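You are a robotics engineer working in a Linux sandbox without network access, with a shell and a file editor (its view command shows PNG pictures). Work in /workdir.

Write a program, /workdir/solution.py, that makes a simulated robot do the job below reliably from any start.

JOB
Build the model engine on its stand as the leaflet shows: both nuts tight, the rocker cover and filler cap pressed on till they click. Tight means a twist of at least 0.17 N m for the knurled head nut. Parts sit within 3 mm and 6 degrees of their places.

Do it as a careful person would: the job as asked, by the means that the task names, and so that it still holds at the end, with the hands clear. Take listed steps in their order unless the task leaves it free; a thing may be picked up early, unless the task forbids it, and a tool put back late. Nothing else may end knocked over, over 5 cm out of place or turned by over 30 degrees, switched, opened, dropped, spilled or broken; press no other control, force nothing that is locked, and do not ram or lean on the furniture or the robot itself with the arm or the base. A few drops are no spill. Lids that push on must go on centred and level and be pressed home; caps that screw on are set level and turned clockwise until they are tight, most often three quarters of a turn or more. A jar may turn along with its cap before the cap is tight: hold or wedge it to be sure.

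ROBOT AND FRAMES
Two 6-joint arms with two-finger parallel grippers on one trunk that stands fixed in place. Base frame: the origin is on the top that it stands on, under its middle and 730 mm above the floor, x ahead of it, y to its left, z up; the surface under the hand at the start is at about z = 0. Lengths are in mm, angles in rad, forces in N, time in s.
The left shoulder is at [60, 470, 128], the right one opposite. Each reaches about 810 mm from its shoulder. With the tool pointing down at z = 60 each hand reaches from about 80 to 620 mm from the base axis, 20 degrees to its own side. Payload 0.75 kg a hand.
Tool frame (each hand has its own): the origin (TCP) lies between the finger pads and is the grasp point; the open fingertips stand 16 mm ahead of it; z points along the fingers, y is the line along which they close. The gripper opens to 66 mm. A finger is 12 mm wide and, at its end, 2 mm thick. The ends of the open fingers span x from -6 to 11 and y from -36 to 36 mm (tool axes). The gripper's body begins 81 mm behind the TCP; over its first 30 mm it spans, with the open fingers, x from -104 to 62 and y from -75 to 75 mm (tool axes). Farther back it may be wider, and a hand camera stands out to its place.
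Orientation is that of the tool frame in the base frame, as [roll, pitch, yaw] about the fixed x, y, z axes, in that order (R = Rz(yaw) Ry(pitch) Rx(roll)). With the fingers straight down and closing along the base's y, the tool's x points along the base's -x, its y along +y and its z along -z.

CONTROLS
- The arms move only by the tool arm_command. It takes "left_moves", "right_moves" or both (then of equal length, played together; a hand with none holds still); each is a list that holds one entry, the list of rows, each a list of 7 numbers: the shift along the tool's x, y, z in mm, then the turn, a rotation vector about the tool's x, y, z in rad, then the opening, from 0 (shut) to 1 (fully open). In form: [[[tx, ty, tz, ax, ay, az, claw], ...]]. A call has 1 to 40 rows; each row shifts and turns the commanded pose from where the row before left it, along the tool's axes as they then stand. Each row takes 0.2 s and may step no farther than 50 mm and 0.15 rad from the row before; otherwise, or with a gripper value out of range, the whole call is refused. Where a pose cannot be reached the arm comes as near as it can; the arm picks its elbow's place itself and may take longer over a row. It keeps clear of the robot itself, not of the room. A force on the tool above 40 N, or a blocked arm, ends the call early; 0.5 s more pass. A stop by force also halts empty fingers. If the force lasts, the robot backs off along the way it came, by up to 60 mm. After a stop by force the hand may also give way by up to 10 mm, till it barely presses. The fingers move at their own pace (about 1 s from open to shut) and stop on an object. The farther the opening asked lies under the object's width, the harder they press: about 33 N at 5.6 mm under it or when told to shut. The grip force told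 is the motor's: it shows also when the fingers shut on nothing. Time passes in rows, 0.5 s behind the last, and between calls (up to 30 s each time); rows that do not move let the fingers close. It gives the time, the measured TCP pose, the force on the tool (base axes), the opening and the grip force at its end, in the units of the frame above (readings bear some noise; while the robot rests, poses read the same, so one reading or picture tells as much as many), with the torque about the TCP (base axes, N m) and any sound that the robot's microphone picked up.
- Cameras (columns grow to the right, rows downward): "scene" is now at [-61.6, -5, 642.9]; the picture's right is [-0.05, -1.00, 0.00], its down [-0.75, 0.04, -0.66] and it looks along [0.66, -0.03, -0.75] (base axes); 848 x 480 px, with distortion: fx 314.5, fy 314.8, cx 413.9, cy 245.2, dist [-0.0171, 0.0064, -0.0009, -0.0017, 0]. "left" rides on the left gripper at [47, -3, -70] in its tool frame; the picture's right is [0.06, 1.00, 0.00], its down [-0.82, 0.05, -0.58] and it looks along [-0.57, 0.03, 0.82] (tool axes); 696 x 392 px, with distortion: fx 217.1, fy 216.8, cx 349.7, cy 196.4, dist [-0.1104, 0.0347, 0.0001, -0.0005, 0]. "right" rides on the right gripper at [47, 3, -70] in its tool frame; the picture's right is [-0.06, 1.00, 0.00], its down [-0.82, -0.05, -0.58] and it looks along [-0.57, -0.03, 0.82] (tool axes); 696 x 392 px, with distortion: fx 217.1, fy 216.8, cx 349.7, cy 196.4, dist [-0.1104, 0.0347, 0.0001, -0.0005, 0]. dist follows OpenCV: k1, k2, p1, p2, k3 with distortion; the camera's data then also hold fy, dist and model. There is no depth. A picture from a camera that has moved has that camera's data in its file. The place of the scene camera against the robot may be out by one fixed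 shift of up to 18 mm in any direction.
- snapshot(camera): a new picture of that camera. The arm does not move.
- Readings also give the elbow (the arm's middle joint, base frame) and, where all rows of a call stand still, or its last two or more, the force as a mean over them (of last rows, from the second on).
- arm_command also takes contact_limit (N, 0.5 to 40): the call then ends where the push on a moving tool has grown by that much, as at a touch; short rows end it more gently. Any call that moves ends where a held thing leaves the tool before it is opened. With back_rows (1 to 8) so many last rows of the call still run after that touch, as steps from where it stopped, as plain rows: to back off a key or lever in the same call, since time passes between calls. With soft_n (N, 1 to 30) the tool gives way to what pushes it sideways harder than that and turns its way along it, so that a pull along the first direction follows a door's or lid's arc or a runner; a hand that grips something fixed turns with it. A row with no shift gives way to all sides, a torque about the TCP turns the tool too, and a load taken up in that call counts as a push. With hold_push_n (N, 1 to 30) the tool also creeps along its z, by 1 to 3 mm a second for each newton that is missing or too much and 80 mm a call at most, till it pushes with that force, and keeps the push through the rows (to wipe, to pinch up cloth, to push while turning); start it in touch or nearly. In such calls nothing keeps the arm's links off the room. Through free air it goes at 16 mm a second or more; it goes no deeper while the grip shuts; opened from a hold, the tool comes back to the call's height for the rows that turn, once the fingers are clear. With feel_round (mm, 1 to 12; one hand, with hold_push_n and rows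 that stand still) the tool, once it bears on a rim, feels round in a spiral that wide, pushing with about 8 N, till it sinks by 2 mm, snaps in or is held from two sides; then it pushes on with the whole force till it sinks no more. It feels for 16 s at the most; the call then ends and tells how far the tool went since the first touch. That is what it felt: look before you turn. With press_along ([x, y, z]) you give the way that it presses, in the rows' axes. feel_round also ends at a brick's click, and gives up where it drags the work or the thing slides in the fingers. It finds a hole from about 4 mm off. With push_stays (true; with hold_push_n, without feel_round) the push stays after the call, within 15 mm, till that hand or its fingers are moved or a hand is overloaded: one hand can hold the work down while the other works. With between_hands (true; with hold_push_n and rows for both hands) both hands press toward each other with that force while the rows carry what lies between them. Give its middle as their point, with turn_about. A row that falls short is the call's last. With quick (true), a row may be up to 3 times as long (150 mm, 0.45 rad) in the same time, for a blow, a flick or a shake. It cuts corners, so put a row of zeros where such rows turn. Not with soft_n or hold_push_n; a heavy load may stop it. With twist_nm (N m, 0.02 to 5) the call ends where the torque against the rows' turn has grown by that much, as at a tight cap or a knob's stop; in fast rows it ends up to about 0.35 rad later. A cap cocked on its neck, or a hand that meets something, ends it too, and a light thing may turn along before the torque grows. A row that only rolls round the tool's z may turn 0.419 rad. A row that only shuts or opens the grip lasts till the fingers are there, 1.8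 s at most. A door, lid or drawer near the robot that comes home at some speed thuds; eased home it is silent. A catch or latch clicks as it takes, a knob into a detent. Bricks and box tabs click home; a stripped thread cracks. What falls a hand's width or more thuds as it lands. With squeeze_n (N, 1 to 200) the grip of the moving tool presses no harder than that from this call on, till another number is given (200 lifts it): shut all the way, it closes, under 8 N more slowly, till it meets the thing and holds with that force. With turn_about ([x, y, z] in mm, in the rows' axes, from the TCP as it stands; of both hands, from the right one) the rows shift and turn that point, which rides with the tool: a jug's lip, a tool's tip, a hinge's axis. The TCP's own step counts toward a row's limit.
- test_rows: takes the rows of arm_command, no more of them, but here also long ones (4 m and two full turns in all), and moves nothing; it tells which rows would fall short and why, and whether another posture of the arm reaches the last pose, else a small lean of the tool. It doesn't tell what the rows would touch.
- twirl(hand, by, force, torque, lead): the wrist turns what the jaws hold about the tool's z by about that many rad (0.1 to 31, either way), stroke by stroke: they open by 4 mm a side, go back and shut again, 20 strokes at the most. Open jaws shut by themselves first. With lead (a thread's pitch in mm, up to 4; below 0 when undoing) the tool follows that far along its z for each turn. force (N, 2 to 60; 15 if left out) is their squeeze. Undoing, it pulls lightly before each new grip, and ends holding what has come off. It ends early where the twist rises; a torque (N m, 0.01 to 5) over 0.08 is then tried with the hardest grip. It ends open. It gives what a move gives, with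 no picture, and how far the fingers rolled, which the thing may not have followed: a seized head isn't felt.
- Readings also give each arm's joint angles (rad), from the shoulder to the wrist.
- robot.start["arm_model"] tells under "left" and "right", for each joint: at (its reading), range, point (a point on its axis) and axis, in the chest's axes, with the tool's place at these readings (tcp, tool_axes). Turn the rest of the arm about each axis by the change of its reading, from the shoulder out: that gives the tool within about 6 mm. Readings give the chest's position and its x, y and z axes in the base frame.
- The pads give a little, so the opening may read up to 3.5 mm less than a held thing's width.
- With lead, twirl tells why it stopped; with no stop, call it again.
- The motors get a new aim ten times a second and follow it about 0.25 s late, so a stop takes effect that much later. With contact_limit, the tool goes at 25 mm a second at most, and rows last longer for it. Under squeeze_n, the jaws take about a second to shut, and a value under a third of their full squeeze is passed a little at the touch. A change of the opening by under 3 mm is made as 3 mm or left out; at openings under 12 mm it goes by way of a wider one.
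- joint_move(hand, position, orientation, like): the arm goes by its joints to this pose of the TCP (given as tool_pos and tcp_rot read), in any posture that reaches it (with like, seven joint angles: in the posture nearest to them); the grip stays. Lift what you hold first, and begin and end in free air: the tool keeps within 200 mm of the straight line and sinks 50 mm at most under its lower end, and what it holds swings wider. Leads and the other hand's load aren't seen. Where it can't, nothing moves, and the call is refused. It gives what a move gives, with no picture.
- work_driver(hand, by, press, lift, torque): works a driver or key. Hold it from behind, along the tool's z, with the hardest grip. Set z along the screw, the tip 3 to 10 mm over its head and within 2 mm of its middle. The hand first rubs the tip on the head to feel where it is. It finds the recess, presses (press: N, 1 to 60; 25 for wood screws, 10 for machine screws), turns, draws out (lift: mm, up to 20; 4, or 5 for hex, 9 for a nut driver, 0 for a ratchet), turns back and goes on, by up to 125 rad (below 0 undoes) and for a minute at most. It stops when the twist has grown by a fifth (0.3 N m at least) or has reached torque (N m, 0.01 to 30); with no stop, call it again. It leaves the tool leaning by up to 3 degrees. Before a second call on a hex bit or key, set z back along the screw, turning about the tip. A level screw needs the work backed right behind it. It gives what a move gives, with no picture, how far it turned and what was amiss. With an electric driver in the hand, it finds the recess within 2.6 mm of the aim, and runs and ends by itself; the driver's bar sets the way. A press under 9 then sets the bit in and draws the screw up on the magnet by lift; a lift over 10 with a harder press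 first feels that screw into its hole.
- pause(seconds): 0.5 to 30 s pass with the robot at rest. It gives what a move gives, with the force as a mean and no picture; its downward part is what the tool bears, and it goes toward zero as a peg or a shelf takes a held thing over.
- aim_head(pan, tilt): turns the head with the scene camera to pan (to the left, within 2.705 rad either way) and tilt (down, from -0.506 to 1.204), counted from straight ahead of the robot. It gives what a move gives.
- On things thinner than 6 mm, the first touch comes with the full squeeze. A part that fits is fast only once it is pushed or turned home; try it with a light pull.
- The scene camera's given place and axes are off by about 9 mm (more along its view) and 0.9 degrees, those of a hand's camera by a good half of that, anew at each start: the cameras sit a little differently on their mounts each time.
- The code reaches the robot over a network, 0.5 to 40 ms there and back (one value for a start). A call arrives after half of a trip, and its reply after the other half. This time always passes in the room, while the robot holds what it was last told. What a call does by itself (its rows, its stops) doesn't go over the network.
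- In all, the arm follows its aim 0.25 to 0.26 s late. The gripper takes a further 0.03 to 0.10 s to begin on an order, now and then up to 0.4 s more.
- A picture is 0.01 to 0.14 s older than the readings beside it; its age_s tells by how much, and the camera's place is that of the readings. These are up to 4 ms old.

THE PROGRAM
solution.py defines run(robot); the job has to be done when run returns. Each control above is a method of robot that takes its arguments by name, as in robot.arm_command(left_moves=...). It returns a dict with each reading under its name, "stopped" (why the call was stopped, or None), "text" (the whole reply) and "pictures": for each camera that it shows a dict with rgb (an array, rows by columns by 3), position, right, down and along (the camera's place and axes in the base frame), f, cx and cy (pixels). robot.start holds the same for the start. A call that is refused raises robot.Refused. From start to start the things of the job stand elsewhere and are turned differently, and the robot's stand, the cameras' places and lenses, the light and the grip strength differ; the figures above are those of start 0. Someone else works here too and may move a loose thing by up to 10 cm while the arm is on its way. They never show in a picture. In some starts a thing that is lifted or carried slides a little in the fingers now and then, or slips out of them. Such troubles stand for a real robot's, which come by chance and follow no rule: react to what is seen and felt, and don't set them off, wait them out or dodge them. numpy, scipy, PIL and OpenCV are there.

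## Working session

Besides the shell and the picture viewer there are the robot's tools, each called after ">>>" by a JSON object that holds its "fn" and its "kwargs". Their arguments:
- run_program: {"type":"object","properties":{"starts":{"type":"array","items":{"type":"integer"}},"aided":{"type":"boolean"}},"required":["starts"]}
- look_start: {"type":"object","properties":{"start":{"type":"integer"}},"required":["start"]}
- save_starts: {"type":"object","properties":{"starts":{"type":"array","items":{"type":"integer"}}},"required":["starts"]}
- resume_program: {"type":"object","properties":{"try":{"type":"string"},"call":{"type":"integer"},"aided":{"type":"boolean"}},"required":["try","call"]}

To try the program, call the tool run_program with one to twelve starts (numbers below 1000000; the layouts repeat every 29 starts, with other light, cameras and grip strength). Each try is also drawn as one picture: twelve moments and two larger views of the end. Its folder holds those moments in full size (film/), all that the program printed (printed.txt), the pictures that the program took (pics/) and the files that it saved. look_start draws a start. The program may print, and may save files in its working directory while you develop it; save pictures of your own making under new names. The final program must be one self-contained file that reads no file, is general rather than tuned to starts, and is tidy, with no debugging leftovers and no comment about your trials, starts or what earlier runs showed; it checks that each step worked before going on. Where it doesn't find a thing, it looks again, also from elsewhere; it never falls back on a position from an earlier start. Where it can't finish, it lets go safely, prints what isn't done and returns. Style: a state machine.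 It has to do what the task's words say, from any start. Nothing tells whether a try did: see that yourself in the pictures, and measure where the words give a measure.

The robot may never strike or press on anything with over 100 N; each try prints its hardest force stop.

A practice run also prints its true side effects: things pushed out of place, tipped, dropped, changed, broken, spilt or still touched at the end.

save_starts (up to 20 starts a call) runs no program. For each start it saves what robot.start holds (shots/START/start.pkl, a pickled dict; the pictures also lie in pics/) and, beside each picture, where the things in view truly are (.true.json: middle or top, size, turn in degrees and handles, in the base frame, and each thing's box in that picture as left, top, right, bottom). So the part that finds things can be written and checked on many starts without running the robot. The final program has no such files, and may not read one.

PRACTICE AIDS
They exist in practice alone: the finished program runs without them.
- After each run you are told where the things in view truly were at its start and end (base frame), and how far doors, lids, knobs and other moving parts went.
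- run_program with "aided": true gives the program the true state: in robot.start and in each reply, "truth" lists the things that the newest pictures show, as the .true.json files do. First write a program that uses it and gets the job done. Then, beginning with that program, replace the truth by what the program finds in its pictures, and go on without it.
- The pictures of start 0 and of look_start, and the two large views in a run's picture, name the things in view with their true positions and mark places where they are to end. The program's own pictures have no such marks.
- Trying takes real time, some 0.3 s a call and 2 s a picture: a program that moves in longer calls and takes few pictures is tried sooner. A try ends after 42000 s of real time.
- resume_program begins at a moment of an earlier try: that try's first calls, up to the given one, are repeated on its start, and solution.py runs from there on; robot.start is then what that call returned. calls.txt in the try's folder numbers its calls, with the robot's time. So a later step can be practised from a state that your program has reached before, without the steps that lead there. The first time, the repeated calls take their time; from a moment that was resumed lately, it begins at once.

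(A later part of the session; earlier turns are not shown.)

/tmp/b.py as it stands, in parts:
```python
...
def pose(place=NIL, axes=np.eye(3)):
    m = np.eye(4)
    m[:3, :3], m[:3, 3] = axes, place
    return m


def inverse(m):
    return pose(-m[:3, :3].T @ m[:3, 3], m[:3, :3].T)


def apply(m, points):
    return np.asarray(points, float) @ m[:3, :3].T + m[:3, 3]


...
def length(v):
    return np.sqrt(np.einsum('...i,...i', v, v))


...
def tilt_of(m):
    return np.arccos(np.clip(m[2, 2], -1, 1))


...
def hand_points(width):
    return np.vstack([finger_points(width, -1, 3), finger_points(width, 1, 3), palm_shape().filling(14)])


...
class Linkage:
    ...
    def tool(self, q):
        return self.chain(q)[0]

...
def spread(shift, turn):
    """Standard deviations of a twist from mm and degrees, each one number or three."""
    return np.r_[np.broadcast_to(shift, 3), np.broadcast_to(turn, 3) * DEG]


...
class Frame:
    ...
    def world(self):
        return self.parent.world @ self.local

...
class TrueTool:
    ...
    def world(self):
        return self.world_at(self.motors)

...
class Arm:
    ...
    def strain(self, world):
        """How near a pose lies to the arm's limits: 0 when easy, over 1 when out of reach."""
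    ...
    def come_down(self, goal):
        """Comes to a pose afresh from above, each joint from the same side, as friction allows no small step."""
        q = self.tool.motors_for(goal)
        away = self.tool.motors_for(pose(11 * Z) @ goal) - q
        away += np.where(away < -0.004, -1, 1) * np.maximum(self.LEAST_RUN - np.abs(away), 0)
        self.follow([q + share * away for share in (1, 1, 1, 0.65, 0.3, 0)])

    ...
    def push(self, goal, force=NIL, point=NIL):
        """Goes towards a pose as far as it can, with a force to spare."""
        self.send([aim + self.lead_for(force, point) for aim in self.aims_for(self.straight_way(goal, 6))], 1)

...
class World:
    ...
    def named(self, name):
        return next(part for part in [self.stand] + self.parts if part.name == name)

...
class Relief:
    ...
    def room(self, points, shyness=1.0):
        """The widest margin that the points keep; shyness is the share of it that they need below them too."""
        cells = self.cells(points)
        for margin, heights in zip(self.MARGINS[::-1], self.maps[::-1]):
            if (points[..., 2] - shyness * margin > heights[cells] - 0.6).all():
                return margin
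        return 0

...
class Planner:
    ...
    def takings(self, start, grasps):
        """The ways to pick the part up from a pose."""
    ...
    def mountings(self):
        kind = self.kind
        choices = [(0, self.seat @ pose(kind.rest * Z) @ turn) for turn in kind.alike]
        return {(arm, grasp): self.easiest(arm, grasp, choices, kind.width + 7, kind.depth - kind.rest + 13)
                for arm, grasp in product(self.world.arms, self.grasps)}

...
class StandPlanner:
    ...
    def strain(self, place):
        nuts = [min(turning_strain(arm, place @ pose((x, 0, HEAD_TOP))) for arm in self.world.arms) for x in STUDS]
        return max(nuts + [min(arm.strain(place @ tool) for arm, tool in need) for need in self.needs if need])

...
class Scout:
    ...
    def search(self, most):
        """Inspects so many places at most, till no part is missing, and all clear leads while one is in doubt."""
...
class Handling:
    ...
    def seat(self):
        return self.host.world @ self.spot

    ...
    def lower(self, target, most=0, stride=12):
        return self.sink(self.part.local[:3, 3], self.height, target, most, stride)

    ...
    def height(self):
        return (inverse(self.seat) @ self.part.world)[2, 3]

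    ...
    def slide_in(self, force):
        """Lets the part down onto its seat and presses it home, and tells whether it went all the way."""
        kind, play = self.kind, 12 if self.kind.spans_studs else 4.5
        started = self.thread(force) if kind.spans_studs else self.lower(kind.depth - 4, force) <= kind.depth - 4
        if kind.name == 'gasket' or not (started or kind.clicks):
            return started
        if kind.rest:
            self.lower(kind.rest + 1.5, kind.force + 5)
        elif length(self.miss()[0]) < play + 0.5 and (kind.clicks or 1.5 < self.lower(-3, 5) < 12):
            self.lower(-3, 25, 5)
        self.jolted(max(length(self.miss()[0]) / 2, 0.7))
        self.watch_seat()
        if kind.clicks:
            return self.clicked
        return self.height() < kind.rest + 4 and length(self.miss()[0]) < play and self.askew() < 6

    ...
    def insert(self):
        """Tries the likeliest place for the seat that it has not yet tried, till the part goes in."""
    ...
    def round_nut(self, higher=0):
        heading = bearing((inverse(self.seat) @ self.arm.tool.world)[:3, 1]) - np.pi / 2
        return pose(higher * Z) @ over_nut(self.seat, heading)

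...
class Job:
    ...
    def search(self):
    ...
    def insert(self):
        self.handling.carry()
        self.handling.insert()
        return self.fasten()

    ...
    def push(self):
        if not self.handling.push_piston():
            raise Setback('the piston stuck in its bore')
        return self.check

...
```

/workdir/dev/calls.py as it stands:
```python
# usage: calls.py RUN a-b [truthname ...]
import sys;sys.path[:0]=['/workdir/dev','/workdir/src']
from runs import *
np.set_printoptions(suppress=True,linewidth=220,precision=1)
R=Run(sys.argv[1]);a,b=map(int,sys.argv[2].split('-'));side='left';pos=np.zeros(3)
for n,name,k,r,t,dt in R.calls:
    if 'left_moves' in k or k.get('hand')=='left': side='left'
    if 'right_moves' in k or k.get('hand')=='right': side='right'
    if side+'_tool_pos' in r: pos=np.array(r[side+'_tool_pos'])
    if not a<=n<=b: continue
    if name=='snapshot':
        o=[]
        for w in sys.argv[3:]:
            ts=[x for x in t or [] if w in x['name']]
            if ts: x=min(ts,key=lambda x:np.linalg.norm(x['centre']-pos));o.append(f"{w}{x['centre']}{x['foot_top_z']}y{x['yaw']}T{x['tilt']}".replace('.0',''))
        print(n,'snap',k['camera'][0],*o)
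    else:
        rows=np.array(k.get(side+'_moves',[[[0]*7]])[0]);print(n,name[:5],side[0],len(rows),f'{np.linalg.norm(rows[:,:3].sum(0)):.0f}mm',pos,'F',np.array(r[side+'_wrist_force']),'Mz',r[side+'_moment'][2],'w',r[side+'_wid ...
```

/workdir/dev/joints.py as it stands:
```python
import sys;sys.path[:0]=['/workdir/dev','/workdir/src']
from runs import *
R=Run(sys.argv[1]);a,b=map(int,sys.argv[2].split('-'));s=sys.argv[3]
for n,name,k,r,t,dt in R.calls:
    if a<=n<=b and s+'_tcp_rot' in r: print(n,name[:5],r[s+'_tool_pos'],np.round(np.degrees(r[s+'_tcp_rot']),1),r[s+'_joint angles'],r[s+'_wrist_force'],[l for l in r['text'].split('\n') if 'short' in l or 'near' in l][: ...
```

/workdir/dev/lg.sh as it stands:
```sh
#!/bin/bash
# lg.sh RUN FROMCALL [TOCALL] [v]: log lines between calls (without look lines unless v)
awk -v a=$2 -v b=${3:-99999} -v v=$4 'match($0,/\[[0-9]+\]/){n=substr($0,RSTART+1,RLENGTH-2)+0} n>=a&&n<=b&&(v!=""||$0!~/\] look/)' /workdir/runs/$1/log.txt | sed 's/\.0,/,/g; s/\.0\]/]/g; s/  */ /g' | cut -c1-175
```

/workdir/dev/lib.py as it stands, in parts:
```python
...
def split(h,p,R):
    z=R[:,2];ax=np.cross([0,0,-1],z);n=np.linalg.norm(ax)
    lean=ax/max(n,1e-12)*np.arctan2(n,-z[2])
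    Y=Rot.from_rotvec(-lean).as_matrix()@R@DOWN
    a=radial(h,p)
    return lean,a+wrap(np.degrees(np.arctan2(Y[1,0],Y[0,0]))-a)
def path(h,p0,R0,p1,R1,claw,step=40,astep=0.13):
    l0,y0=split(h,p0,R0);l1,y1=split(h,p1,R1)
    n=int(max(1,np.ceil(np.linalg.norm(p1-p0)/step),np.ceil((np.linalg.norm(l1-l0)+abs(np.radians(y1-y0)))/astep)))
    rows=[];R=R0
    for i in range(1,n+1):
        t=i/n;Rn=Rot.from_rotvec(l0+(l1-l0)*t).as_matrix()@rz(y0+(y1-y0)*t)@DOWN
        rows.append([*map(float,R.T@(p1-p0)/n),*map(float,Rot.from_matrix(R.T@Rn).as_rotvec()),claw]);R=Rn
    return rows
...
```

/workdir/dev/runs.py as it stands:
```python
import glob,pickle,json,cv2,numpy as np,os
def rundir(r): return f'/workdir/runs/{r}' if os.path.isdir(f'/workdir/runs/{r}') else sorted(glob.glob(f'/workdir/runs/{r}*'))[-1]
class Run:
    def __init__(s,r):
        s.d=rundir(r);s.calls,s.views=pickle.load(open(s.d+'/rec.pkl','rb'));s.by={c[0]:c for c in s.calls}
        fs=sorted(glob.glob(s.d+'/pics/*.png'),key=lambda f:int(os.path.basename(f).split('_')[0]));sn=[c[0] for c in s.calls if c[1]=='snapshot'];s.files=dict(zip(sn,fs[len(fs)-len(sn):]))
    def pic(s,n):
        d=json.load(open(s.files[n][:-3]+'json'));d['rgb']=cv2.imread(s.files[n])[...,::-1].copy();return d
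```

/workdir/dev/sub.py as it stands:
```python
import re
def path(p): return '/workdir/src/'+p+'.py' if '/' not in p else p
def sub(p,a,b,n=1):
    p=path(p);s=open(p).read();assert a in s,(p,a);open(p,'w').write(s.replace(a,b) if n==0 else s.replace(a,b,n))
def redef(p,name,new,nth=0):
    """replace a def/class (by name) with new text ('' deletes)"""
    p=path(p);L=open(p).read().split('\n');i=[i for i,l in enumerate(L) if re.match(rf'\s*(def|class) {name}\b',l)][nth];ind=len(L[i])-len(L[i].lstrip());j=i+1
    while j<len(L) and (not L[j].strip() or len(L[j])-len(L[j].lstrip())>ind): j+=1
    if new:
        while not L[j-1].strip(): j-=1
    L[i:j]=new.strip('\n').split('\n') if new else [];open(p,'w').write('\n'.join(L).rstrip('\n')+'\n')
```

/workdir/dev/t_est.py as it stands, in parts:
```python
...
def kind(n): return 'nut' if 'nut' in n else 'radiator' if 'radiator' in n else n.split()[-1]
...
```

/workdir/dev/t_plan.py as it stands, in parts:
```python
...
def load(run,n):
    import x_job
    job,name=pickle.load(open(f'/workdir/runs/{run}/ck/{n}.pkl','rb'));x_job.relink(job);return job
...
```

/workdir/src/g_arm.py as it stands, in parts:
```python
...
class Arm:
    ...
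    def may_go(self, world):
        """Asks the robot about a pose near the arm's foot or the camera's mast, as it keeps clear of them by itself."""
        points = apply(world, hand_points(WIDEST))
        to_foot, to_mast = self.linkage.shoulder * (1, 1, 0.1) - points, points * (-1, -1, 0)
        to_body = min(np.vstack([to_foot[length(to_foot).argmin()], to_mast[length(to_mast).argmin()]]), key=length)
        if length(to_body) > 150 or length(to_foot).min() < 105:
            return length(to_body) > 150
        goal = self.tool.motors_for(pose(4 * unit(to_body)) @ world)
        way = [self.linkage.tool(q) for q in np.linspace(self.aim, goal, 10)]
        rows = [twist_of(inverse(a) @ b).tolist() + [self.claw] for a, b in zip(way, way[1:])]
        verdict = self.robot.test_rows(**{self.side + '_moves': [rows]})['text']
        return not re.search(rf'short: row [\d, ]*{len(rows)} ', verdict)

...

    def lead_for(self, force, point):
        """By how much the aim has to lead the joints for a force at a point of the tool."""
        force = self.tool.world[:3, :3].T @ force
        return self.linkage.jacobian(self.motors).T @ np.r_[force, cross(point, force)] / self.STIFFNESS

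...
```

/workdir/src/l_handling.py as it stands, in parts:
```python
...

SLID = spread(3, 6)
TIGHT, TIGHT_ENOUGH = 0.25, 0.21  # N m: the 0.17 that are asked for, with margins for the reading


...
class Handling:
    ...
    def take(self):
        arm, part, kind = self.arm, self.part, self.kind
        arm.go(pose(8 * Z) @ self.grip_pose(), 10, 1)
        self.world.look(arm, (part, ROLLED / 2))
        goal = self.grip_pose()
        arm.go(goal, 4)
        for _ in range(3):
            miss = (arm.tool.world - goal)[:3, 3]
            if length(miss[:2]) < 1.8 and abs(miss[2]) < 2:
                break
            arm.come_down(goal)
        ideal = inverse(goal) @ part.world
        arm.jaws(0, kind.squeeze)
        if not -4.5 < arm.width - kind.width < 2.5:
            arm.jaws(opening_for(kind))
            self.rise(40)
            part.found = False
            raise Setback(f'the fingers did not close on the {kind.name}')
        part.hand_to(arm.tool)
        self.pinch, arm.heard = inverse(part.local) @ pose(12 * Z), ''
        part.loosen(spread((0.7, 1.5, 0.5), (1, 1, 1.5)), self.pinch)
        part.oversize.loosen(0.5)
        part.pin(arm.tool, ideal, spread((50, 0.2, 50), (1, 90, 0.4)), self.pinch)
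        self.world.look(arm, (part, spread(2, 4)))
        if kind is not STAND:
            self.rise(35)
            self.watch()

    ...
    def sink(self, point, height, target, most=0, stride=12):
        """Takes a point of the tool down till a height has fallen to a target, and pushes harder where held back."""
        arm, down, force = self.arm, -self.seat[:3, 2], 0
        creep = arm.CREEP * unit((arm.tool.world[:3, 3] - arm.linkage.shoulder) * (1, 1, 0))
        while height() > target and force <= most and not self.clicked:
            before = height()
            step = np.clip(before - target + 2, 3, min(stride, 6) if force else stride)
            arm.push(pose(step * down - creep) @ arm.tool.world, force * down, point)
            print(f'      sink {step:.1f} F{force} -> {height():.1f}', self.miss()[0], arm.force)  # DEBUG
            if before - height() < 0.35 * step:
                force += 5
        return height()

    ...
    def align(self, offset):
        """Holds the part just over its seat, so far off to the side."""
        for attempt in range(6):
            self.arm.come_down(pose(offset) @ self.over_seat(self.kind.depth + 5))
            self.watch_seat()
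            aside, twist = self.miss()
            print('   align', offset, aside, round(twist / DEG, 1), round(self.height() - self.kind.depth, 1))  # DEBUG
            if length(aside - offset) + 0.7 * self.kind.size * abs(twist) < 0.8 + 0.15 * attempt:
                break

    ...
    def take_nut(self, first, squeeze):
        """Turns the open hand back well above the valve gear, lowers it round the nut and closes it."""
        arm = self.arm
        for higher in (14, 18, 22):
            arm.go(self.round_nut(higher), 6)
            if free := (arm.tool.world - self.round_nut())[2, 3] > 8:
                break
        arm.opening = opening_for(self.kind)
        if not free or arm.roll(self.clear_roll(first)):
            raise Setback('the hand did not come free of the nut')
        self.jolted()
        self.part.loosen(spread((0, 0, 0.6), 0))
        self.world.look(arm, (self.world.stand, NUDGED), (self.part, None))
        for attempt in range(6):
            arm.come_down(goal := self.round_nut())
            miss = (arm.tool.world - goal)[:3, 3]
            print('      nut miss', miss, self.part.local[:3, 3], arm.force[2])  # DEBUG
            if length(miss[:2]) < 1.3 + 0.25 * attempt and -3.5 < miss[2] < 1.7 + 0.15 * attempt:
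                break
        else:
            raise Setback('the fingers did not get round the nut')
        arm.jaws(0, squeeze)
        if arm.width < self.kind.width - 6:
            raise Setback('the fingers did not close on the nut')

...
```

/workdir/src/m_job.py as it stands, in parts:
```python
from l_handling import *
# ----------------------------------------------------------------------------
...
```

```bash
cd /workdir && dev/lg.sh 035_start147 604 634 | cut -c1-170; OMP_NUM_THREADS=1 python3 - <<'E'
import sys;sys.path[:0]=['/workdir/dev','/workdir/src']
sys.argv=sys.argv[:1]
from t_plan import *
for n in (606,621):
    job=load('035_start147',n);w=job.world;p=w.named('gasket');pl=Planner(w,p,w.stand.world@pose(p.kind.seats[0]))
    print(n,tilt_of(p.world)/DEG,p.world[:3,3])
    print(' take',[(m.arm.side[0],pl.grasps.index(m.grasp),round(m.cost,1)) for m in pl.takings(p.world,pl.grasps)])
    print(' mount',[(a.side[0],pl.grasps.index(g),round(c[0],1)) for (a,g),c in pl.mountings.items() if c[0]<99])
    a=w.arms[0]
    for g in pl.grasps:
        print('  ',pl.grasps.index(g),[(round(a.strain(T),2),round(a.strain(pose(36*Z)@T),2),pl.relief.room(apply(T,hand_points(59))+3*Z,np.clip((TIP - hand_points(59)[:, 2] - 8) / 40, 0, 1))) for t in p.kind.alike for T in [pl.seat@pose(12*Z)@t@g.tool]])
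from runs import Run
for n,name,k,r,t,dt in Run('035_start147').calls:
    if 606<n<=632 and name=='test_rows': print(n,list(k)[0],r['text'][:150].replace('\n',' '))
E
```

```text
== [604] t=507 real=803 CHECK piston me [211.4 -96.7 80. ] z68.0 y77.5 T1.4 | true [214, -99, 96] [83, 108] y4.0 T1
 share 0.97
 seated True [ 0.2 -0.2 0.7 0.1 0.1 0. ]
 seated True [ 0.2 -0.2 0.7 0.1 0.1 0. ]
== [606] t=509 real=808 CHOOSE gasket 
Setback: the gasket is out of reach
== [617] t=509 real=809 RECOVER gasket 
== [617] t=509 real=809 SEARCH gasket 
 ADOPT gasket 0.92 True me [390. 168.2 18.7] z18.0 y90.1 T0.0 | true [392, 165, 19] [18, 20] y-90.0 T0
== [621] t=514 real=816 CHOOSE gasket 
== [632] t=514 real=817 PICK gasket me [390.2 168.2 18.7] z18.0 y90.1 T0.0 | true [392, 165, 19] [18, 20] y-90.0 T0
 move gasket left cost 2.3 mounts True lean [30, 31] goal [ 244.8 -114.1 105.3] T1
606 0.10124246897995558 [389.9 167.8  18.2]
 take [('l', 0, np.float64(0.3)), ('l', 1, np.float64(0.3)), ('l', 2, np.float64(0.3)), ('l', 3, np.float64(0.3)), ('l', 4, np.float64(0.3)), ('l', 5, np.float64(0.3)), ('l', 6, np.float64(0.4)), ('l', 7, np.float64(0.3)), ('l', 8, np.float64(0.4))]
 mount [('l', 3, np.float64(2.1)), ('l', 5, np.float64(0.4)), ('l', 6, np.float64(0.4)), ('l', 7, np.float64(0.4)), ('l', 8, np.float64(0.4)), ('r', 0, np.float64(0.4)), ('r', 1, np.float64(0.4)), ('r', 2, np.float64(0.4)), ('r', 3, np.float64(0.4)), ('r', 4, np.float64(0.4)), ('r', 5, np.float64(0.3)), ('r', 6, np.float64(0.4)), ('r', 7, np.float64(0.3)), ('r', 8, np.float64(0.4))]
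   0 [(np.float64(2.58), np.float64(3.04), 14), (np.float64(2.45), np.float64(2.91), 14)]
   1 [(np.float64(3.57), np.float64(4.01), 14), (np.float64(1.45), np.float64(1.92), 14)]
   2 [(np.float64(1.59), np.float64(2.06), 14), (np.float64(3.44), np.float64(3.88), 14)]
   3 [(np.float64(4.5), np.float64(4.91), 14), (np.float64(0.45), np.float64(0.92), 14)]
   4 [(np.float64(0.58), np.float64(1.05), 14), (np.float64(4.38), np.float64(4.79), 14)]
   5 [(np.float64(5.36), np.float64(5.73), 14), (0.0, 0.0, 14)]
   6 [(0.0, np.float64(0.06), 14), (np.float64(5.25), np.float64(5.62), 14)]
   7 [(np.float64(6.08), np.float64(6.4), 14), (0.0, 0.0, 14)]
   8 [(0.0, 0.0, 14), (np.float64(5.99), np.float64(6.31), 14)]
621 0.028980478129940458 [390.2 168.2  18. ]
 take [('l', 0, np.float64(0.3)), ('l', 1, np.float64(0.3)), ('l', 2, np.float64(0.3)), ('l', 3, np.float64(0.3)), ('l', 4, np.float64(0.3)), ('l', 5, np.float64(0.3)), ('l', 6, np.float64(0.4)), ('l', 7, np.float64(0.3)), ('l', 8, np.float64(0.4))]
 mount [('l', 3, np.float64(2.1)), ('l', 5, np.float64(0.4)), ('l', 6, np.float64(0.4)), ('l', 7, np.float64(0.4)), ('l', 8, np.float64(0.4)), ('r', 0, np.float64(0.4)), ('r', 1, np.float64(0.4)), ('r', 2, np.float64(0.4)), ('r', 3, np.float64(0.4)), ('r', 4, np.float64(0.4)), ('r', 5, np.float64(0.3)), ('r', 6, np.float64(0.4)), ('r', 7, np.float64(0.3)), ('r', 8, np.float64(0.4))]
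   0 [(np.float64(2.58), np.float64(3.04), 14), (np.float64(2.45), np.float64(2.91), 14)]
   1 [(np.float64(3.57), np.float64(4.01), 14), (np.float64(1.45), np.float64(1.92), 14)]
   2 [(np.float64(1.59), np.float64(2.06), 14), (np.float64(3.44), np.float64(3.88), 14)]
   3 [(np.float64(4.5), np.float64(4.91), 14), (np.float64(0.45), np.float64(0.91), 14)]
   4 [(np.float64(0.58), np.float64(1.05), 14), (np.float64(4.38), np.float64(4.8), 14)]
   5 [(np.float64(5.37), np.float64(5.73), 14), (0.0, 0.0, 14)]
   6 [(0.0, np.float64(0.05), 14), (np.float64(5.26), np.float64(5.63), 14)]
   7 [(np.float64(6.09), np.float64(6.4), 14), (0.0, 0.0, 14)]
   8 [(0.0, 0.0, 14), (np.float64(5.99), np.float64(6.31), 14)]
607 left_moves left hand would fall short: row 9 (row 9: the arm would meet the other arm; short by 72.0 mm and 0.384 rad; no clear posture reaches the last pose fro
608 left_moves left hand would fall short: row 8, 9 (row 8: the arm would meet the other arm; short by 16.0 mm and 0.087 rad; no clear posture reaches the last pose 
609 left_moves left hand would fall short: row 8, 9 (row 8: the arm would meet the other arm; short by 9.0 mm and 0.017 rad; no clear posture reaches the last pose f
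610 left_moves left hand would fall short: row 8, 9 (row 8: the arm would meet the other arm; short by 16.0 mm and 0.087 rad; no clear posture reaches the last pose 
611 left_moves left hand would fall short: row 8, 9 (row 8: the arm would meet the other arm; short by 9.0 mm and 0.017 rad; no clear posture reaches the last pose f
612 right_moves every row is in reach
613 right_moves every row is in reach
614 right_moves every row is in reach
615 right_moves every row is in reach
616 right_moves every row is in reach
617 right_moves every row is in reach
622 left_moves every row is in reach
623 left_moves every row is in reach
624 left_moves every row is in reach
625 left_moves every row is in reach
626 left_moves every row is in reach
627 right_moves every row is in reach
628 right_moves every row is in reach
629 right_moves every row is in reach
630 right_moves every row is in reach
631 right_moves every row is in reach
632 right_moves every row is in reach
```

```bash
cd /workdir && cat > /tmp/e.py <<'E'
import sys; sys.path.insert(0,'dev')
from sub import *
sub('g_arm',"        return not re.search(rf'short","        return 'the other arm' in verdict or not re.search(rf'short")
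sub('g_arm','''    def lead_for(self''','''    def settle(self, goal):
        """Comes down to a pose, and tells by how much it has missed it."""
        self.come_down(goal)
        if (self.tool.world - goal)[2, 3] > 1.7:
            self.push(goal)
        return (self.tool.world - goal)[:3, 3]

    def lead_for(self''')
sub('l_handling',"""        for _ in range(3):
            miss = (arm.tool.world - goal)[:3, 3]
            if length(miss[:2]) < 1.8 and abs(miss[2]) < 2:
                break
            arm.come_down(goal)
""","""        miss = (arm.tool.world - goal)[:3, 3]
        for _ in range(4):
            if length(miss[:2]) > 1.8 or abs(miss[2]) > 2:
                miss = arm.settle(goal)
""")
sub('l_handling',"""        for attempt in range(6):
            arm.come_down(goal := self.round_nut())
            miss = (arm.tool.world - goal)[:3, 3]
""","""        for attempt in range(8):
            miss = arm.settle(self.round_nut())
""")
sub('l_handling',"1.3 + 0.25 * attempt and -3.5 < miss[2] < 1.7 + 0.15 * attempt","1.3 + 0.2 * attempt and -3.5 < miss[2] < 1.7 + 0.12 * attempt")
sub('l_handling',"while height() > target and force <= most and not self.clicked:","while height() > target and force <= most and arm.force[2] < HARDEST and not self.clicked:")
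sub('l_handling',"SLID = spread(3, 6)\n","SLID = spread(3, 6)\nHARDEST = 31.0  # N: more than any push fit takes\n")
E
python3 /tmp/e.py; grep -h -B3 "'heard': 'snap'" runs/03*/log.txt runs/02*/log.txt| grep sink | awk '{print $3, $NF}' | tr -d ']' | sort | uniq | tail -12; grep -h -A1 "'heard': 'snap'" runs/03*/log.txt runs/02*/log.txt | grep sink | awk '{print $3}' | sort | uniq -c
```

```text
F5 14.2
F5 15.6
F5 16.9
F5 17.2
F5 17.5
F5 18.4
F5 6.4
F5 7.2
F5 8.1
F5 8.2
F5 9.1
F5 9.7
      8 F10
      3 F15
      5 F20
      1 F25
      2 F5
```

```bash
cd /workdir && grep -h -B2 -A1 "'heard': 'snap'" runs/03*/log.txt runs/02*/log.txt | awk '/sink/{printf "%s %s  ", $3, $NF} /^--/{print ""}' | tr -d ']'
```

```text
F0 7.1  F0 9.4  F5 16.3  
F5 17.5  F10 20.4  F15 24.7  
F10 10.2  F15 14.8  F20 19.1  
F10 11.2  F15 14.6  F20 18.4  
F0 4.7  F5 8.1  F10 12.6  
F0 5.6  F5 10.2  F10 12.8  
F0 10.2  F5 17.2  F10 20.5  
F0 11.8  F5 15.6  F10 21.5  
F5 14.2  F10 18.5  F15 20.1  
F10 11.8  F15 16.2  F20   
F15   F20 19.6  F25 23.1  
F0 4.5  F0 10.7  F5 14.4  
F10 23.5  F15 28.4  F20 30.5  
F0 8.2  F5 10.6  F10 16.4  
F10 10.5  F15 18.1  F20 23.1  
F0 12.4  F5   F10 20.2  
F0 13.1  F5 16.9  F10 18.3  
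F0   F5 13.7  F10   
F10   F15 16.2  F15   
```

```bash
cd /workdir && cat > /tmp/e.py <<'E'
import sys; sys.path.insert(0,'dev')
from sub import *
sub('l_handling',"HARDEST = 31.0 ","HARDEST = 33.0 ")
sub('l_handling',"            self.lower(-3, 25, 5)","            self.lower(-3, 40 if kind.clicks else 15 if kind.spans_studs else 25, 5)")
E
python3 /tmp/e.py; OMP_NUM_THREADS=1 python3 dev/t_plan.py 26 | tail -3; python3 dev/build.py final /tmp/b.py
```

```text
26
lines 2723 unused [] long []
```

>>> {"fn": "run_program", "kwargs": {"starts": [123,127], "aided": true}}

```text
start 123: the program ran to its end; ended at 1174 s after 1076 calls; force stops 1, the hardest at 40 N; side effects: none; picture: runs/036_start123/film.png
truly, at the start (base frame, mm): engine display stand middle [376.0, -32.0, 70.0], turned -179.0 degrees; model engine block middle [471.0, 182.0, 30.0], turned 83.0 degrees; model piston middle [269.0, 78.0, 21.0], turned -140.0 degrees; model piston middle [229.0, 267.0, 21.0], turned 64.0 degrees; model piston middle [272.0, 287.0, 21.0], turned 75.0 degrees; model head gasket middle [392.0, 165.0, 19.0], turned -90.0 degrees; model cylinder head middle [461.0, -252.0, 28.0], turned -90.0 degrees; model air cleaner middle [333.0, -349.0, 18.0], turned 170.0 degrees; model exhaust stack middle [269.0, -127.0, 39.0], turned 104.0 degrees; model radiator core middle [452.0, 283.0, 54.0], turned -90.0 degrees; model oil filter middle [176.0, 103.0, 10.0], turned -90.0 degrees; knurled head nut middle [299.0, -288.0, 16.0], turned -50.0 degrees; knurled head nut middle [304.0, -403.0, 16.0], turned -83.0 degrees; model rocker cover middle [360.0, -227.0, 21.0], turned -90.0 degrees; model filler cap middle [231.0, -71.0, 16.0],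 turned 108.0 degrees; engine project board middle [362.0, -47.0, 12.0], turned -90.0 degrees
truly, at the end (base frame, mm): engine display stand middle [359.0, -59.0, 70.0], turned 158.0 degrees; model engine block middle [352.0, -56.0, 74.0], turned -22.0 degrees; model piston middle [340.0, -51.0, 75.0], turned 167.0 degrees; model piston middle [317.0, -42.0, 82.0], turned 88.0 degrees; model piston middle [364.0, -61.0, 75.0], turned 37.0 degrees; model piston middle [387.0, -70.0, 83.0], turned 65.0 degrees; model head gasket middle [352.0, -56.0, 96.0], turned -22.0 degrees; model cylinder head middle [351.0, -61.0, 116.0], turned 158.0 degrees; model air cleaner middle [336.0, -98.0, 134.0], turned -137.0 degrees; model exhaust stack middle [341.0, -11.0, 143.0], turned 110.0 degrees; model radiator core middle [442.0, -93.0, 70.0], turned -22.0 degrees; model oil filter middle [416.0, -37.0, 42.0], turned -84.0 degrees; knurled head nut middle [404.0, -78.0, 124.0], turned -51.0 degrees; knurled head nut middle [300.0, -35.0, 124.0], turned -22.0 degrees; model rocker cover middle [352.0, -57.0, 129.0], turned -22.0 degrees; model filler cap middle [352.0, -57.0, 141.0], turned 146.0 degrees
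LEFT [] the arm fell short

start 127: the program ran to its end; ended at 567 s after 567 calls; force stops 0; side effects: none; picture: runs/036_start127/film.png
truly, at the start (base frame, mm): engine display stand middle [390.0, -52.0, 70.0], turned -69.0 degrees; model engine block middle [477.0, 165.0, 30.0], turned -90.0 degrees; model piston middle [406.0, 353.0, 10.0], turned -9.0 degrees; model piston middle [323.0, 106.0, 21.0], turned -124.0 degrees; model piston middle [352.0, 277.0, 21.0], turned -47.0 degrees; model piston middle [217.0, 47.0, 21.0], turned 153.0 degrees; model head gasket middle [392.0, 165.0, 19.0], turned -90.0 degrees; model cylinder head middle [461.0, -252.0, 28.0], turned -90.0 degrees; model air cleaner middle [295.0, -397.0, 18.0], turned 28.0 degrees; model exhaust stack middle [315.0, -210.0, 39.0], turned -90.0 degrees; model radiator core middle [452.0, 283.0, 54.0], turned -90.0 degrees; model oil filter middle [217.0, 199.0, 26.0], turned 131.0 degrees; knurled head nut middle [204.0, -37.0, 16.0], turned -104.0 degrees; knurled head nut middle [269.0, -119.0, 16.0], turned -102.0 degrees; model rocker cover middle [410.0, -437.0, 19.0], turned -33.0 degrees; model filler cap middle [345.0, -298.0, 16.0], turned -35.0 degrees
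truly, at the end (base frame, mm): engine display stand middle [376.0, -65.0, 70.0], turned -69.0 degrees; model engine block middle [379.0, -73.0, 74.0], turned -69.0 degrees; model piston middle [366.0, -38.0, 82.0], turned 172.0 degrees; model piston middle [384.0, -84.0, 75.0], turned -118.0 degrees; model piston middle [375.0, -61.0, 75.0], turned -71.0 degrees; model piston middle [393.0, -108.0, 82.0], turned -174.0 degrees; model head gasket middle [453.0, -15.0, 10.0], turned -71.0 degrees; model cylinder head middle [461.0, -252.0, 28.0], turned -90.0 degrees; model air cleaner middle [295.0, -397.0, 18.0], turned 28.0 degrees; model exhaust stack middle [315.0, -210.0, 39.0], turned -90.0 degrees; model radiator core middle [344.0, 18.0, 70.0], turned -69.0 degrees; model oil filter middle [321.0, -39.0, 42.0], turned 50.0 degrees; knurled head nut middle [204.0, -37.0, 16.0], turned -104.0 degrees; knurled head nut middle [269.0, -119.0, 16.0], turned -102.0 degrees; model rocker cover middle [410.0, -437.0, 19.0], turned -33.0 degrees; model filler cap middle [345.0, -298.0, 16.0], turned -35.0 degrees
LEFT ['gasket', 'head', 'nut', 'nut', 'rocker cover', 'filler cap', 'exhaust stack', 'air cleaner'] the gasket is out of reach
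```

```bash
cd /workdir && for d in runs/036_*; do dev/brief.sh $(basename $d); done
```

```text
++++++ SEARCH[27,t56]i+i+ii+i+i+ii+i+i+i+i+
[59] adiator r3.7 [10,10]  DRAG[69,t124]
[73] adiator l3.2 [40,40] aa end 0.4 [1.9 -0.9] 0.5 |0.89
[170]  filter r5.3 [44,45]  !!the arm fell short RECOVER[174,t181]
[242]  filter l5.3 [43,45]  SET_DOWN[254,t209]
[262]  filter l1.9 [20,20] aa end -3.8 [0.5 0.2] 0.1 |0.62
[288] block l2.3 [30,30] aaa t4.7/0.6 t0.4/0.9 t-3.6/1.2 t-7.5/1.7 end 1.8 [-0.5 -1.] 0.1 |0.89
[343] piston l1.3 [10,10] aaa end 17.2 [-0.8 0.1] 0.0 |0.97
[391] piston r1.1 [10,10] aa end 16.0 [-0. 0.2] 0.0 |0.97
[427] piston l1.5 [20,20] aa end 15.3 [0. -0.5] 0.0 |0.97
[464] piston l2.1 [20,20] aaaa end 15.6 [-0.5 0.8] 0.3 |0.97
[505] gasket l1.8 [20,20] aaa t11.1/0.9 RIM0.5 aa t15.3/0.5 RIM4.7 a t13.5/0.6 RIM3.0 aa t17.0/0.7 RIM6.5 aa t11.2/0.3 RIM0.8 aaa t7.2/0.1 t1.6/0.3 t-1.5/0.3 t-5.1/0.4 t-8.8/0.7 t-10.4/0.8 |0.91
[674] head r0.8 [0,0] aa t5.4/0.1 t-1.2/0.2 t-5.9/0.0 end 0.2 [0.8 -0.1] 0.5 |0.79
[718] nut r1.2 [10,10] aaa end 6.9 [-0.4 -0.1] 0.0.,.,,,.,.,.,.,.,,., STOP[809] the torque grew by th, T0.13,0.23,0.25,0.28] |0.69
[832] nut r0.7 [0,0] aa end 7.4 [-0.3 -0.] 0.0.,.,.,,.,.,.,.,., STOP[916] the torque grew by th, T0.2,0.24,0.23,0.27] |0.72
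[932] r cover r1.0 [0,0] aaa SNAP end 0.8 [0.1 -0.1] 0.3 |0.89
[987] ler cap r1.3 [10,10] a SNAP end -0.2 [-0.1 -0.8] 0.2 |0.95
[1018] t stack r1.0 [10,10] aaa end 0.7 [-0. 0.5] 0.2 |0.61
[1048] cleaner r0.5 [0,0] aa end -0.2 [0.6 0.6] 0.5 |0.63 FINISH[1075,t1170]
The engine is built.
END 1076 1173.7 2988 67
++++++ SEARCH[27,t57]i+ii+i+i+i+i+i+ii+i+iiii+
[66] adiator r2.9 [10,10]  DRAG[76,t137]
[80] adiator l0.6 [0,0] a end 0.4 [-0. -0.4] 0.5 |0.74
[109]  filter l2.3 [20,20] a end 0.3 [0.3 0.1] 0.1 |0.91
[135] block l3.0 [30,30] a t11.0/0.5 RIM0.5 aa t11.4/1.0 RIM0.9 aaaa t5.4/0.2 t-1.5/0.1 t-7.1/0.0 end 0.9 [1.1 -0.4] 0.4 |0.92
[288] piston r0.7 [0,0] aa end 15.5 [0.2 0.] 0.0 |0.97
[323] piston l2.1 [30,30] aaaa end 16.1 [0.6 0.1] 0.0 |0.92[0.4 -0.3 1.7 0.1 0.2 0. ]
[369] piston l1.7 [20,20] a end 16.2 [-2.7 7.3] 0.2 RIM-8.9 aa RIM0.8 aa end 14.8 [0.8 -0.9] 0.1 |0.98
[484] piston l4.5 [43,45]  SET_DOWN[496,t474]
[503] piston r0.7 [0,0] aaaaaa end 16.2 [0.1 -0.9] 0.0 |0.97
[543] gasket l2.2 [30,30]  STOP[556] the held thing left t !!stopped in row 9 (left hand): the held thing left the tool; t RECOVER[556,t553] SEARCH[560,t558]+ !!the gasket is out of reach RECOVER[564,t563] SEARCH[564,t563]+ !!the gasket is out of reach RECOVER[567,t566]
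STOPPED BY TEST
Given up (the gasket is out of reach). Not done: gasket, head, nut, nut, rocker cover, filler cap, exhaust stack, air cleaner
END 567 565.7 962 52
```

```bash
cd /workdir && python3 dev/calls.py 036_start127 548-560 gasket | cut -c1-170; grep -n "passed its limit" runs/036_start123/log.txt runs/036_start123/calls.txt | cut -c1-200;  dev/lg.sh 036_start123 170 176 | cut -c1-170; python3 dev/joints.py 036_start123 170-178 right | cut -c1-400
```

```text
548 snap l gasket[392, 165, 19][18, 20]y-90T0
549 arm_c l 4 17mm [393.7 171.4  37.8] F [ 0.2 -0.8  2. ] Mz -0.02 w 66.0  
550 snap l gasket[392, 165, 19][18, 20]y-90T0
551 arm_c l 3 7mm [393.7 170.8  30.3] F [ 0.4 -0.7  2.5] Mz 0.01 w 66.0  
552 arm_c l 2 8mm [392.9 171.2  30. ] F [0.9 0.  0.1] Mz 0.01 w 51.8  
553 snap l gasket[392, 165, 19][18, 20]y-90T0
554 arm_c l 6 42mm [392.9 171.9  65.1] F [ 0.4 -0.1 -3.9] Mz -0.03 w 51.8  
555 snap l gasket[392, 166, 54][53, 56]y-90T0
556 arm_c l 11 251mm [385.4 -45.4 161.9] F [-1.9  2.5 -0.7] Mz 0.05 w 23.0  stopped in row 9 (left hand): the held thing left 
557 pause l 1 0mm [385.4 -45.4 161.9] F [ 0.8 -1.7  0.9] Mz 0.02 w 0.0  
558 joint l 1 0mm [384.9 -44.6 161.5] F [-0.3  0.2 -0.1] Mz 0.04 w 0.0  
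559 arm_c l 2 1mm [384.4 -45.6 161.8] F [ 1.9 -3.4  1.2] Mz -0.03 w 60.2  
560 arm_c l 5 24mm [383.6 -44.9 190.3] F [-4.2  7.6 -2.3] Mz -0.04 w 60.2  
runs/036_start123/log.txt:110:  [176] joint_move stopped (right hand): the force on the tool passed its limit at 40 N (the readings are from after the stop); the commanded pose is now the measured one
== [170] t=166 real=217 PICK oil filter me [176.3 102.1 10.5] z10.1 y-179.6 T88.8 | true [176, 103, 10] [-3, 22] y-90.0 T90
 move oil filter right cost 5.3 mounts False lean [44, 45] goal [282.1 172.9 9. ] T0
Setback: the arm fell short
== [174] t=181 real=226 RECOVER oil filter me [176.4 102.3 10.4] z9.9 y-179.6 T88.4 | true [176, 103, 10] [-3, 22] y-90.0 T90
 [176] joint_move stopped (right hand): the force on the tool passed its limit at 40 N (the readings are from after the stop); the commanded pose is now the measured one 
171 arm_c [301.0, -403.7, 234.3] [-178.2    0.2 -177.9] [0.293, -0.358, 0.0, 1.915, -0.031, 1.59, 0.255] [2.7, 0.8, 2.4] []
172 arm_c [154.5, 102.4, 82.3] [177.7 -45.    3.1] [1.653, 0.934, 0.0, 0.754, -0.784, 1.548, -1.47] [0.2, 1.0, 1.0] ["right hand out of reach, approached as far as the arm can: row 26 (row 26: the arm would meet the robot's body; short by 8.0 mm and 0.0 rad)"]
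174 arm_c [156.4, 102.9, 69.1] [177.7 -45.2   3.1] [1.649, 0.948, 0.0, 0.775, -0.789, 1.522, -1.447] [-0.7, -0.3, 1.5] ["right hand out of reach, approached as far as the arm can: row 2 (row 2: the arm would meet the robot's body; short by 9.0 mm and 0.0 rad)"]
175 pause [156.5, 103.1, 68.8] [177.8 -45.2   3.1] [1.649, 0.948, 0.0, 0.775, -0.789, 1.52, -1.445] [-0.6, 3.2, 1.6] []
176 joint [42.4, 179.7, 21.5] [-159.7   19.   -10.7] [1.52, 0.937, 0.0, 0.834, 0.311, 0.984, -1.497] [-3.7, 1.8, 2.2] []
177 arm_c [174.6, 106.6, 76.8] [-179.6  -46.7    0.3] [1.625, 0.944, 0.0, 0.766, -0.817, 1.503, -1.436] [0.1, -0.6, 0.5] []
178 joint [174.5, 107.6, 73.8] [-178.7  -46.8   -0.3] [1.625, 0.944, 0.0, 0.777, -0.822, 1.489, -1.421] [-0.5, 4.5, 0.3] []
```

```bash
cd /workdir && head -20 dev/mont.py; python3 dev/mont.py 036_start127 551 553 555 -s 0.9 -n 2
```

```text
# mont.py RUN calls... [-s scale] [-c x0,y0,x1,y1] [-n cols]: montage of a run's pictures -> pics/a.png
import sys,glob,cv2,numpy as np
a=sys.argv[1:];opt={}
for k in('-s','-c','-n'):
    if k in a: i=a.index(k);opt[k]=a[i+1];del a[i:i+2]
ims=[]
L=[l.split() for l in open(f'/workdir/runs/{a[0]}/calls.txt')];snaps=[int(l[0]) for l in L if l[-1]=='snapshot']
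F=sorted((f for f in glob.glob(f'/workdir/runs/{a[0]}/pics/*.png') if '/000_' not in f),key=lambda f:int(f.split('/')[-1].split('_')[0]));F=dict(zip(snaps[::-1],F[::-1]))
for n in a[1:]:
    for f in [F[int(n)]]:
        im=cv2.imread(f)
        if '-c' in opt: x0,y0,x1,y1=map(int,opt['-c'].split(','));im=im[y0:y1,x0:x1]
        else: im=cv2.resize(im,(696,392))
        s=float(opt.get('-s',1));im=cv2.resize(im,None,fx=s,fy=s,interpolation=cv2.INTER_CUBIC if s>1 else cv2.INTER_AREA)
        cv2.putText(im,n+f.split('_')[-1][0],(4,14),0,.5,(0,255,255),1);ims.append(im)
c=int(opt.get('-n',2))
while len(ims)%c: ims.append(ims[0]*0)
cv2.imwrite('/workdir/pics/a.png',np.vstack([np.hstack(ims[i:i+c]) for i in range(0,len(ims),c)]))Traceback (most recent call last):
  File "/workdir/dev/mont.py", line 10, in <module>
    for f in [F[int(n)]]:
              ~^^^^^^^^
KeyError: 551
```

```bash
cd /workdir && python3 dev/mont.py 036_start127 553 555 -s 2 -n 2 -c 200,60,500,330; dev/lg.sh 036_start127 543 560 v
```

```text
 [543] look r stand:100,0.61,0.5 piston:24,0.97,1.9 diator:86,0.78,1.0 block:199,0.61,1.4
 share 0.97
 seated True [-0.1 -0.3 1.3 0.1 -0. 0. ]
 seated True [-0.1 -0.3 1.3 0.1 -0. 0. ]
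== [543] t=534 real=921 CHOOSE gasket 
== [543] t=534 real=921 PICK gasket me [395.1 162.4 19.1] z18.4 y89.4 T0.1 | true [392, 165, 19] [18, 20] y-90.0 T0
 move gasket left cost 2.2 mounts True lean [30, 30] goal [379.4 -75.2 106.7] T0
 [546] look l gasket:166,0.90,1.6 diator:88,0.80,1.4
 [548] look l gasket:178,0.92,1.0 diator:70,0.84,0.9
 [550] look l gasket:189,0.89,0.9 diator:60,0.83,1.4
 [553] look l gasket:180,0.86,0.8 diator:60,0.86,0.5
 [555] look l gasket:180,0.82,0.4 diator:88,0.77,1.2
== [555] t=549 real=939 INSERT gasket me [395. 162.5 54.2] z53.5 y89.1 T0.6 | true [392, 166, 54] [53, 56] y-90.0 T0
 [556] arm_command stopped in row 9 (left hand): the held thing left the tool; the commanded pose is now the measured one {}
Setback: stopped in row 9 (left hand): the held thing left the tool; the commanded pose is now the measured one
== [556] t=553 real=946 RECOVER gasket me [384.4 -56.5 155.5] z154.8 y107.6 T1.5 | true [392, 166, 54] [53, 56] y-90.0 T0
== [560] t=558 real=951 SEARCH gasket me [383.4 -56.7 155.4] z154.7 y107.4 T1.4 | true [392, 166, 54] [53, 56] y-90.0 T0
 ADOPT gasket 0.53 True me [446.1 -17.9 18.7] z17.9 y109.5 T0.1 | true [453, -15, 10] [9, 11] y-71.0 T0
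```

View /workdir/pics/a.png

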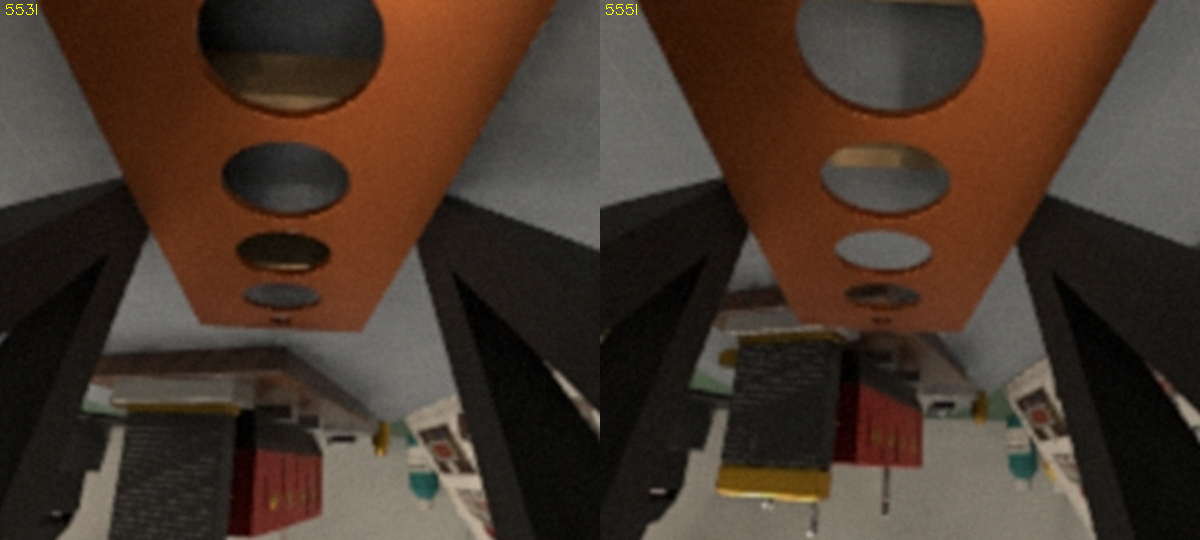

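```bash
cd /workdir && cat > /tmp/g.py <<'E'
import sys;sys.path[:0]=['/workdir/dev','/workdir/src']
sys.argv=sys.argv[:1]
from t_plan import *
import glob,re
for f in sorted(glob.glob('runs/03*/log.txt')):
    run=f.split('/')[1]
    for l in open(f):
        if 'INSERT gasket' in l:
            n=int(re.search(r'\[(\d+)\]',l)[1])
            try: job=load(run,n)
            except Exception as e: print(run,n,e);continue
            p=job.handling.part;tips=apply(inverse(p.local),FINGER_TIP+26*Y)
            print(run,n,p.local[:3,3].round(1),'tips z',tips[:,2].round(1),'x',tips[:,0].round(1),job.handling.arm.width,job.handling.arm.reply.get('left_finger_force'))
E
OMP_NUM_THREADS=1 python3 /tmp/g.py; grep -c "" runs/036_start127/calls.txt; grep -l "left the tool" runs/*/log.txt runs/*/printed.txt | while read f; do echo $f; grep -h "left the tool" $f | grep -v "^Setback" | cut -c1-70; done
```

```text
030_start100 725 [ 2.6  0.  10.4] tips z [-6.7 -5.8] x [ 6. -4.] 51.9 9.5
032_start107 500 [ 1.5 -0.1 12.5] tips z [-6.7 -2.4] x [ 5.1 -4. ] 51.8 9.7
032_start108 704 [ 2.3 -0.  12.3] tips z [-4.7 -3.9] x [ 6.3 -3.7] 51.8 10.2
032_start116 611 [ 2.7 -0.  11.4] tips z [-5.6 -4.7] x [ 5.7 -4.3] 51.8 9.4
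033_start112 318 [ 2.3 -0.  12.6] tips z [-3.3 -4.1] x [ 6.8 -3.2] 51.9 9.9
033_start113 286 [ 1.7  0.  12.7] tips z [-6.5 -2.3] x [ 4.9 -4.2] 51.8 9.4
034_start118 649 [ 3.   0.  12.2] tips z [-6.4 -2.2] x [ 3.5 -5.6] 51.8 9.8
034_start145 501 [ 3.6  0.  10.5] tips z [-6.7 -5.8] x [ 4.9 -5.1] 51.9 9.4
035_start120 421 [ 2.5  0.  12. ] tips z [-6.8 -2.6] x [ 3.9 -5.2] 51.8 9.7
035_start147 643 [ 1.9 -0.  13.9] tips z [ 0.4 -3.8] x [ 7.3 -1.8] 51.8 9.6
036_start123 517 [ 2.5 -0.  14.1] tips z [-4.7 -0.5] x [ 4.6 -4.5] 51.8 9.9
036_start127 555 [ 1.8 -0.  13.1] tips z [-7.  -1.2] x [ 3.8 -4.4] 51.8 9.4
567
runs/017_start14/log.txt
  [86] arm_command stopped in row 7 (right hand): the held thing left 
runs/019_start14/log.txt
  [250] arm_command stopped in row 4 (left hand): the held thing left 
Stopped because stopped in row 4 (left hand): the held thing left the 
runs/019_start26/log.txt
  [268] arm_command stopped in row 3 (right hand): the held thing left
Stopped because stopped in row 3 (right hand): the held thing left the
runs/020_start23/log.txt
  [578] arm_command stopped in row 1 (left hand): the held thing left 
runs/020_start26/log.txt
  [494] arm_command stopped in row 3 (left hand): the held thing left 
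  [513] arm_command stopped in row 3 (left hand): the held thing left 
  [526] arm_command stopped in row 1 (left hand): the held thing left 
runs/021_start26/log.txt
  [576] arm_command stopped in row 6 (left hand): the held thing left 
runs/023_start26/log.txt
  [604] arm_command stopped in row 9 (right hand): the held thing left
runs/030_start113/log.txt
  [131] arm_command stopped in row 6 (right hand): the held thing left
runs/033_start112/log.txt
  [361] arm_command stopped in row 4 (left hand): the held thing left 
  [363] joint_move stopped (left hand): the held thing left the tool; 
runs/033_start113/log.txt
  [40] arm_command stopped in row 6 (left hand): the held thing left t
  [654] arm_command stopped in row 4 (left hand): the held thing left 
runs/036_start127/log.txt
  [556] arm_command stopped in row 9 (left hand): the held thing left 
runs/019_start14/printed.txt
LEFT ['piston', 'piston', 'piston', 'piston', 'gasket', 'head', 'nut',
runs/019_start26/printed.txt
LEFT ['piston', 'piston', 'piston', 'piston', 'gasket', 'head', 'nut',
runs/029_start101/printed.txt
```

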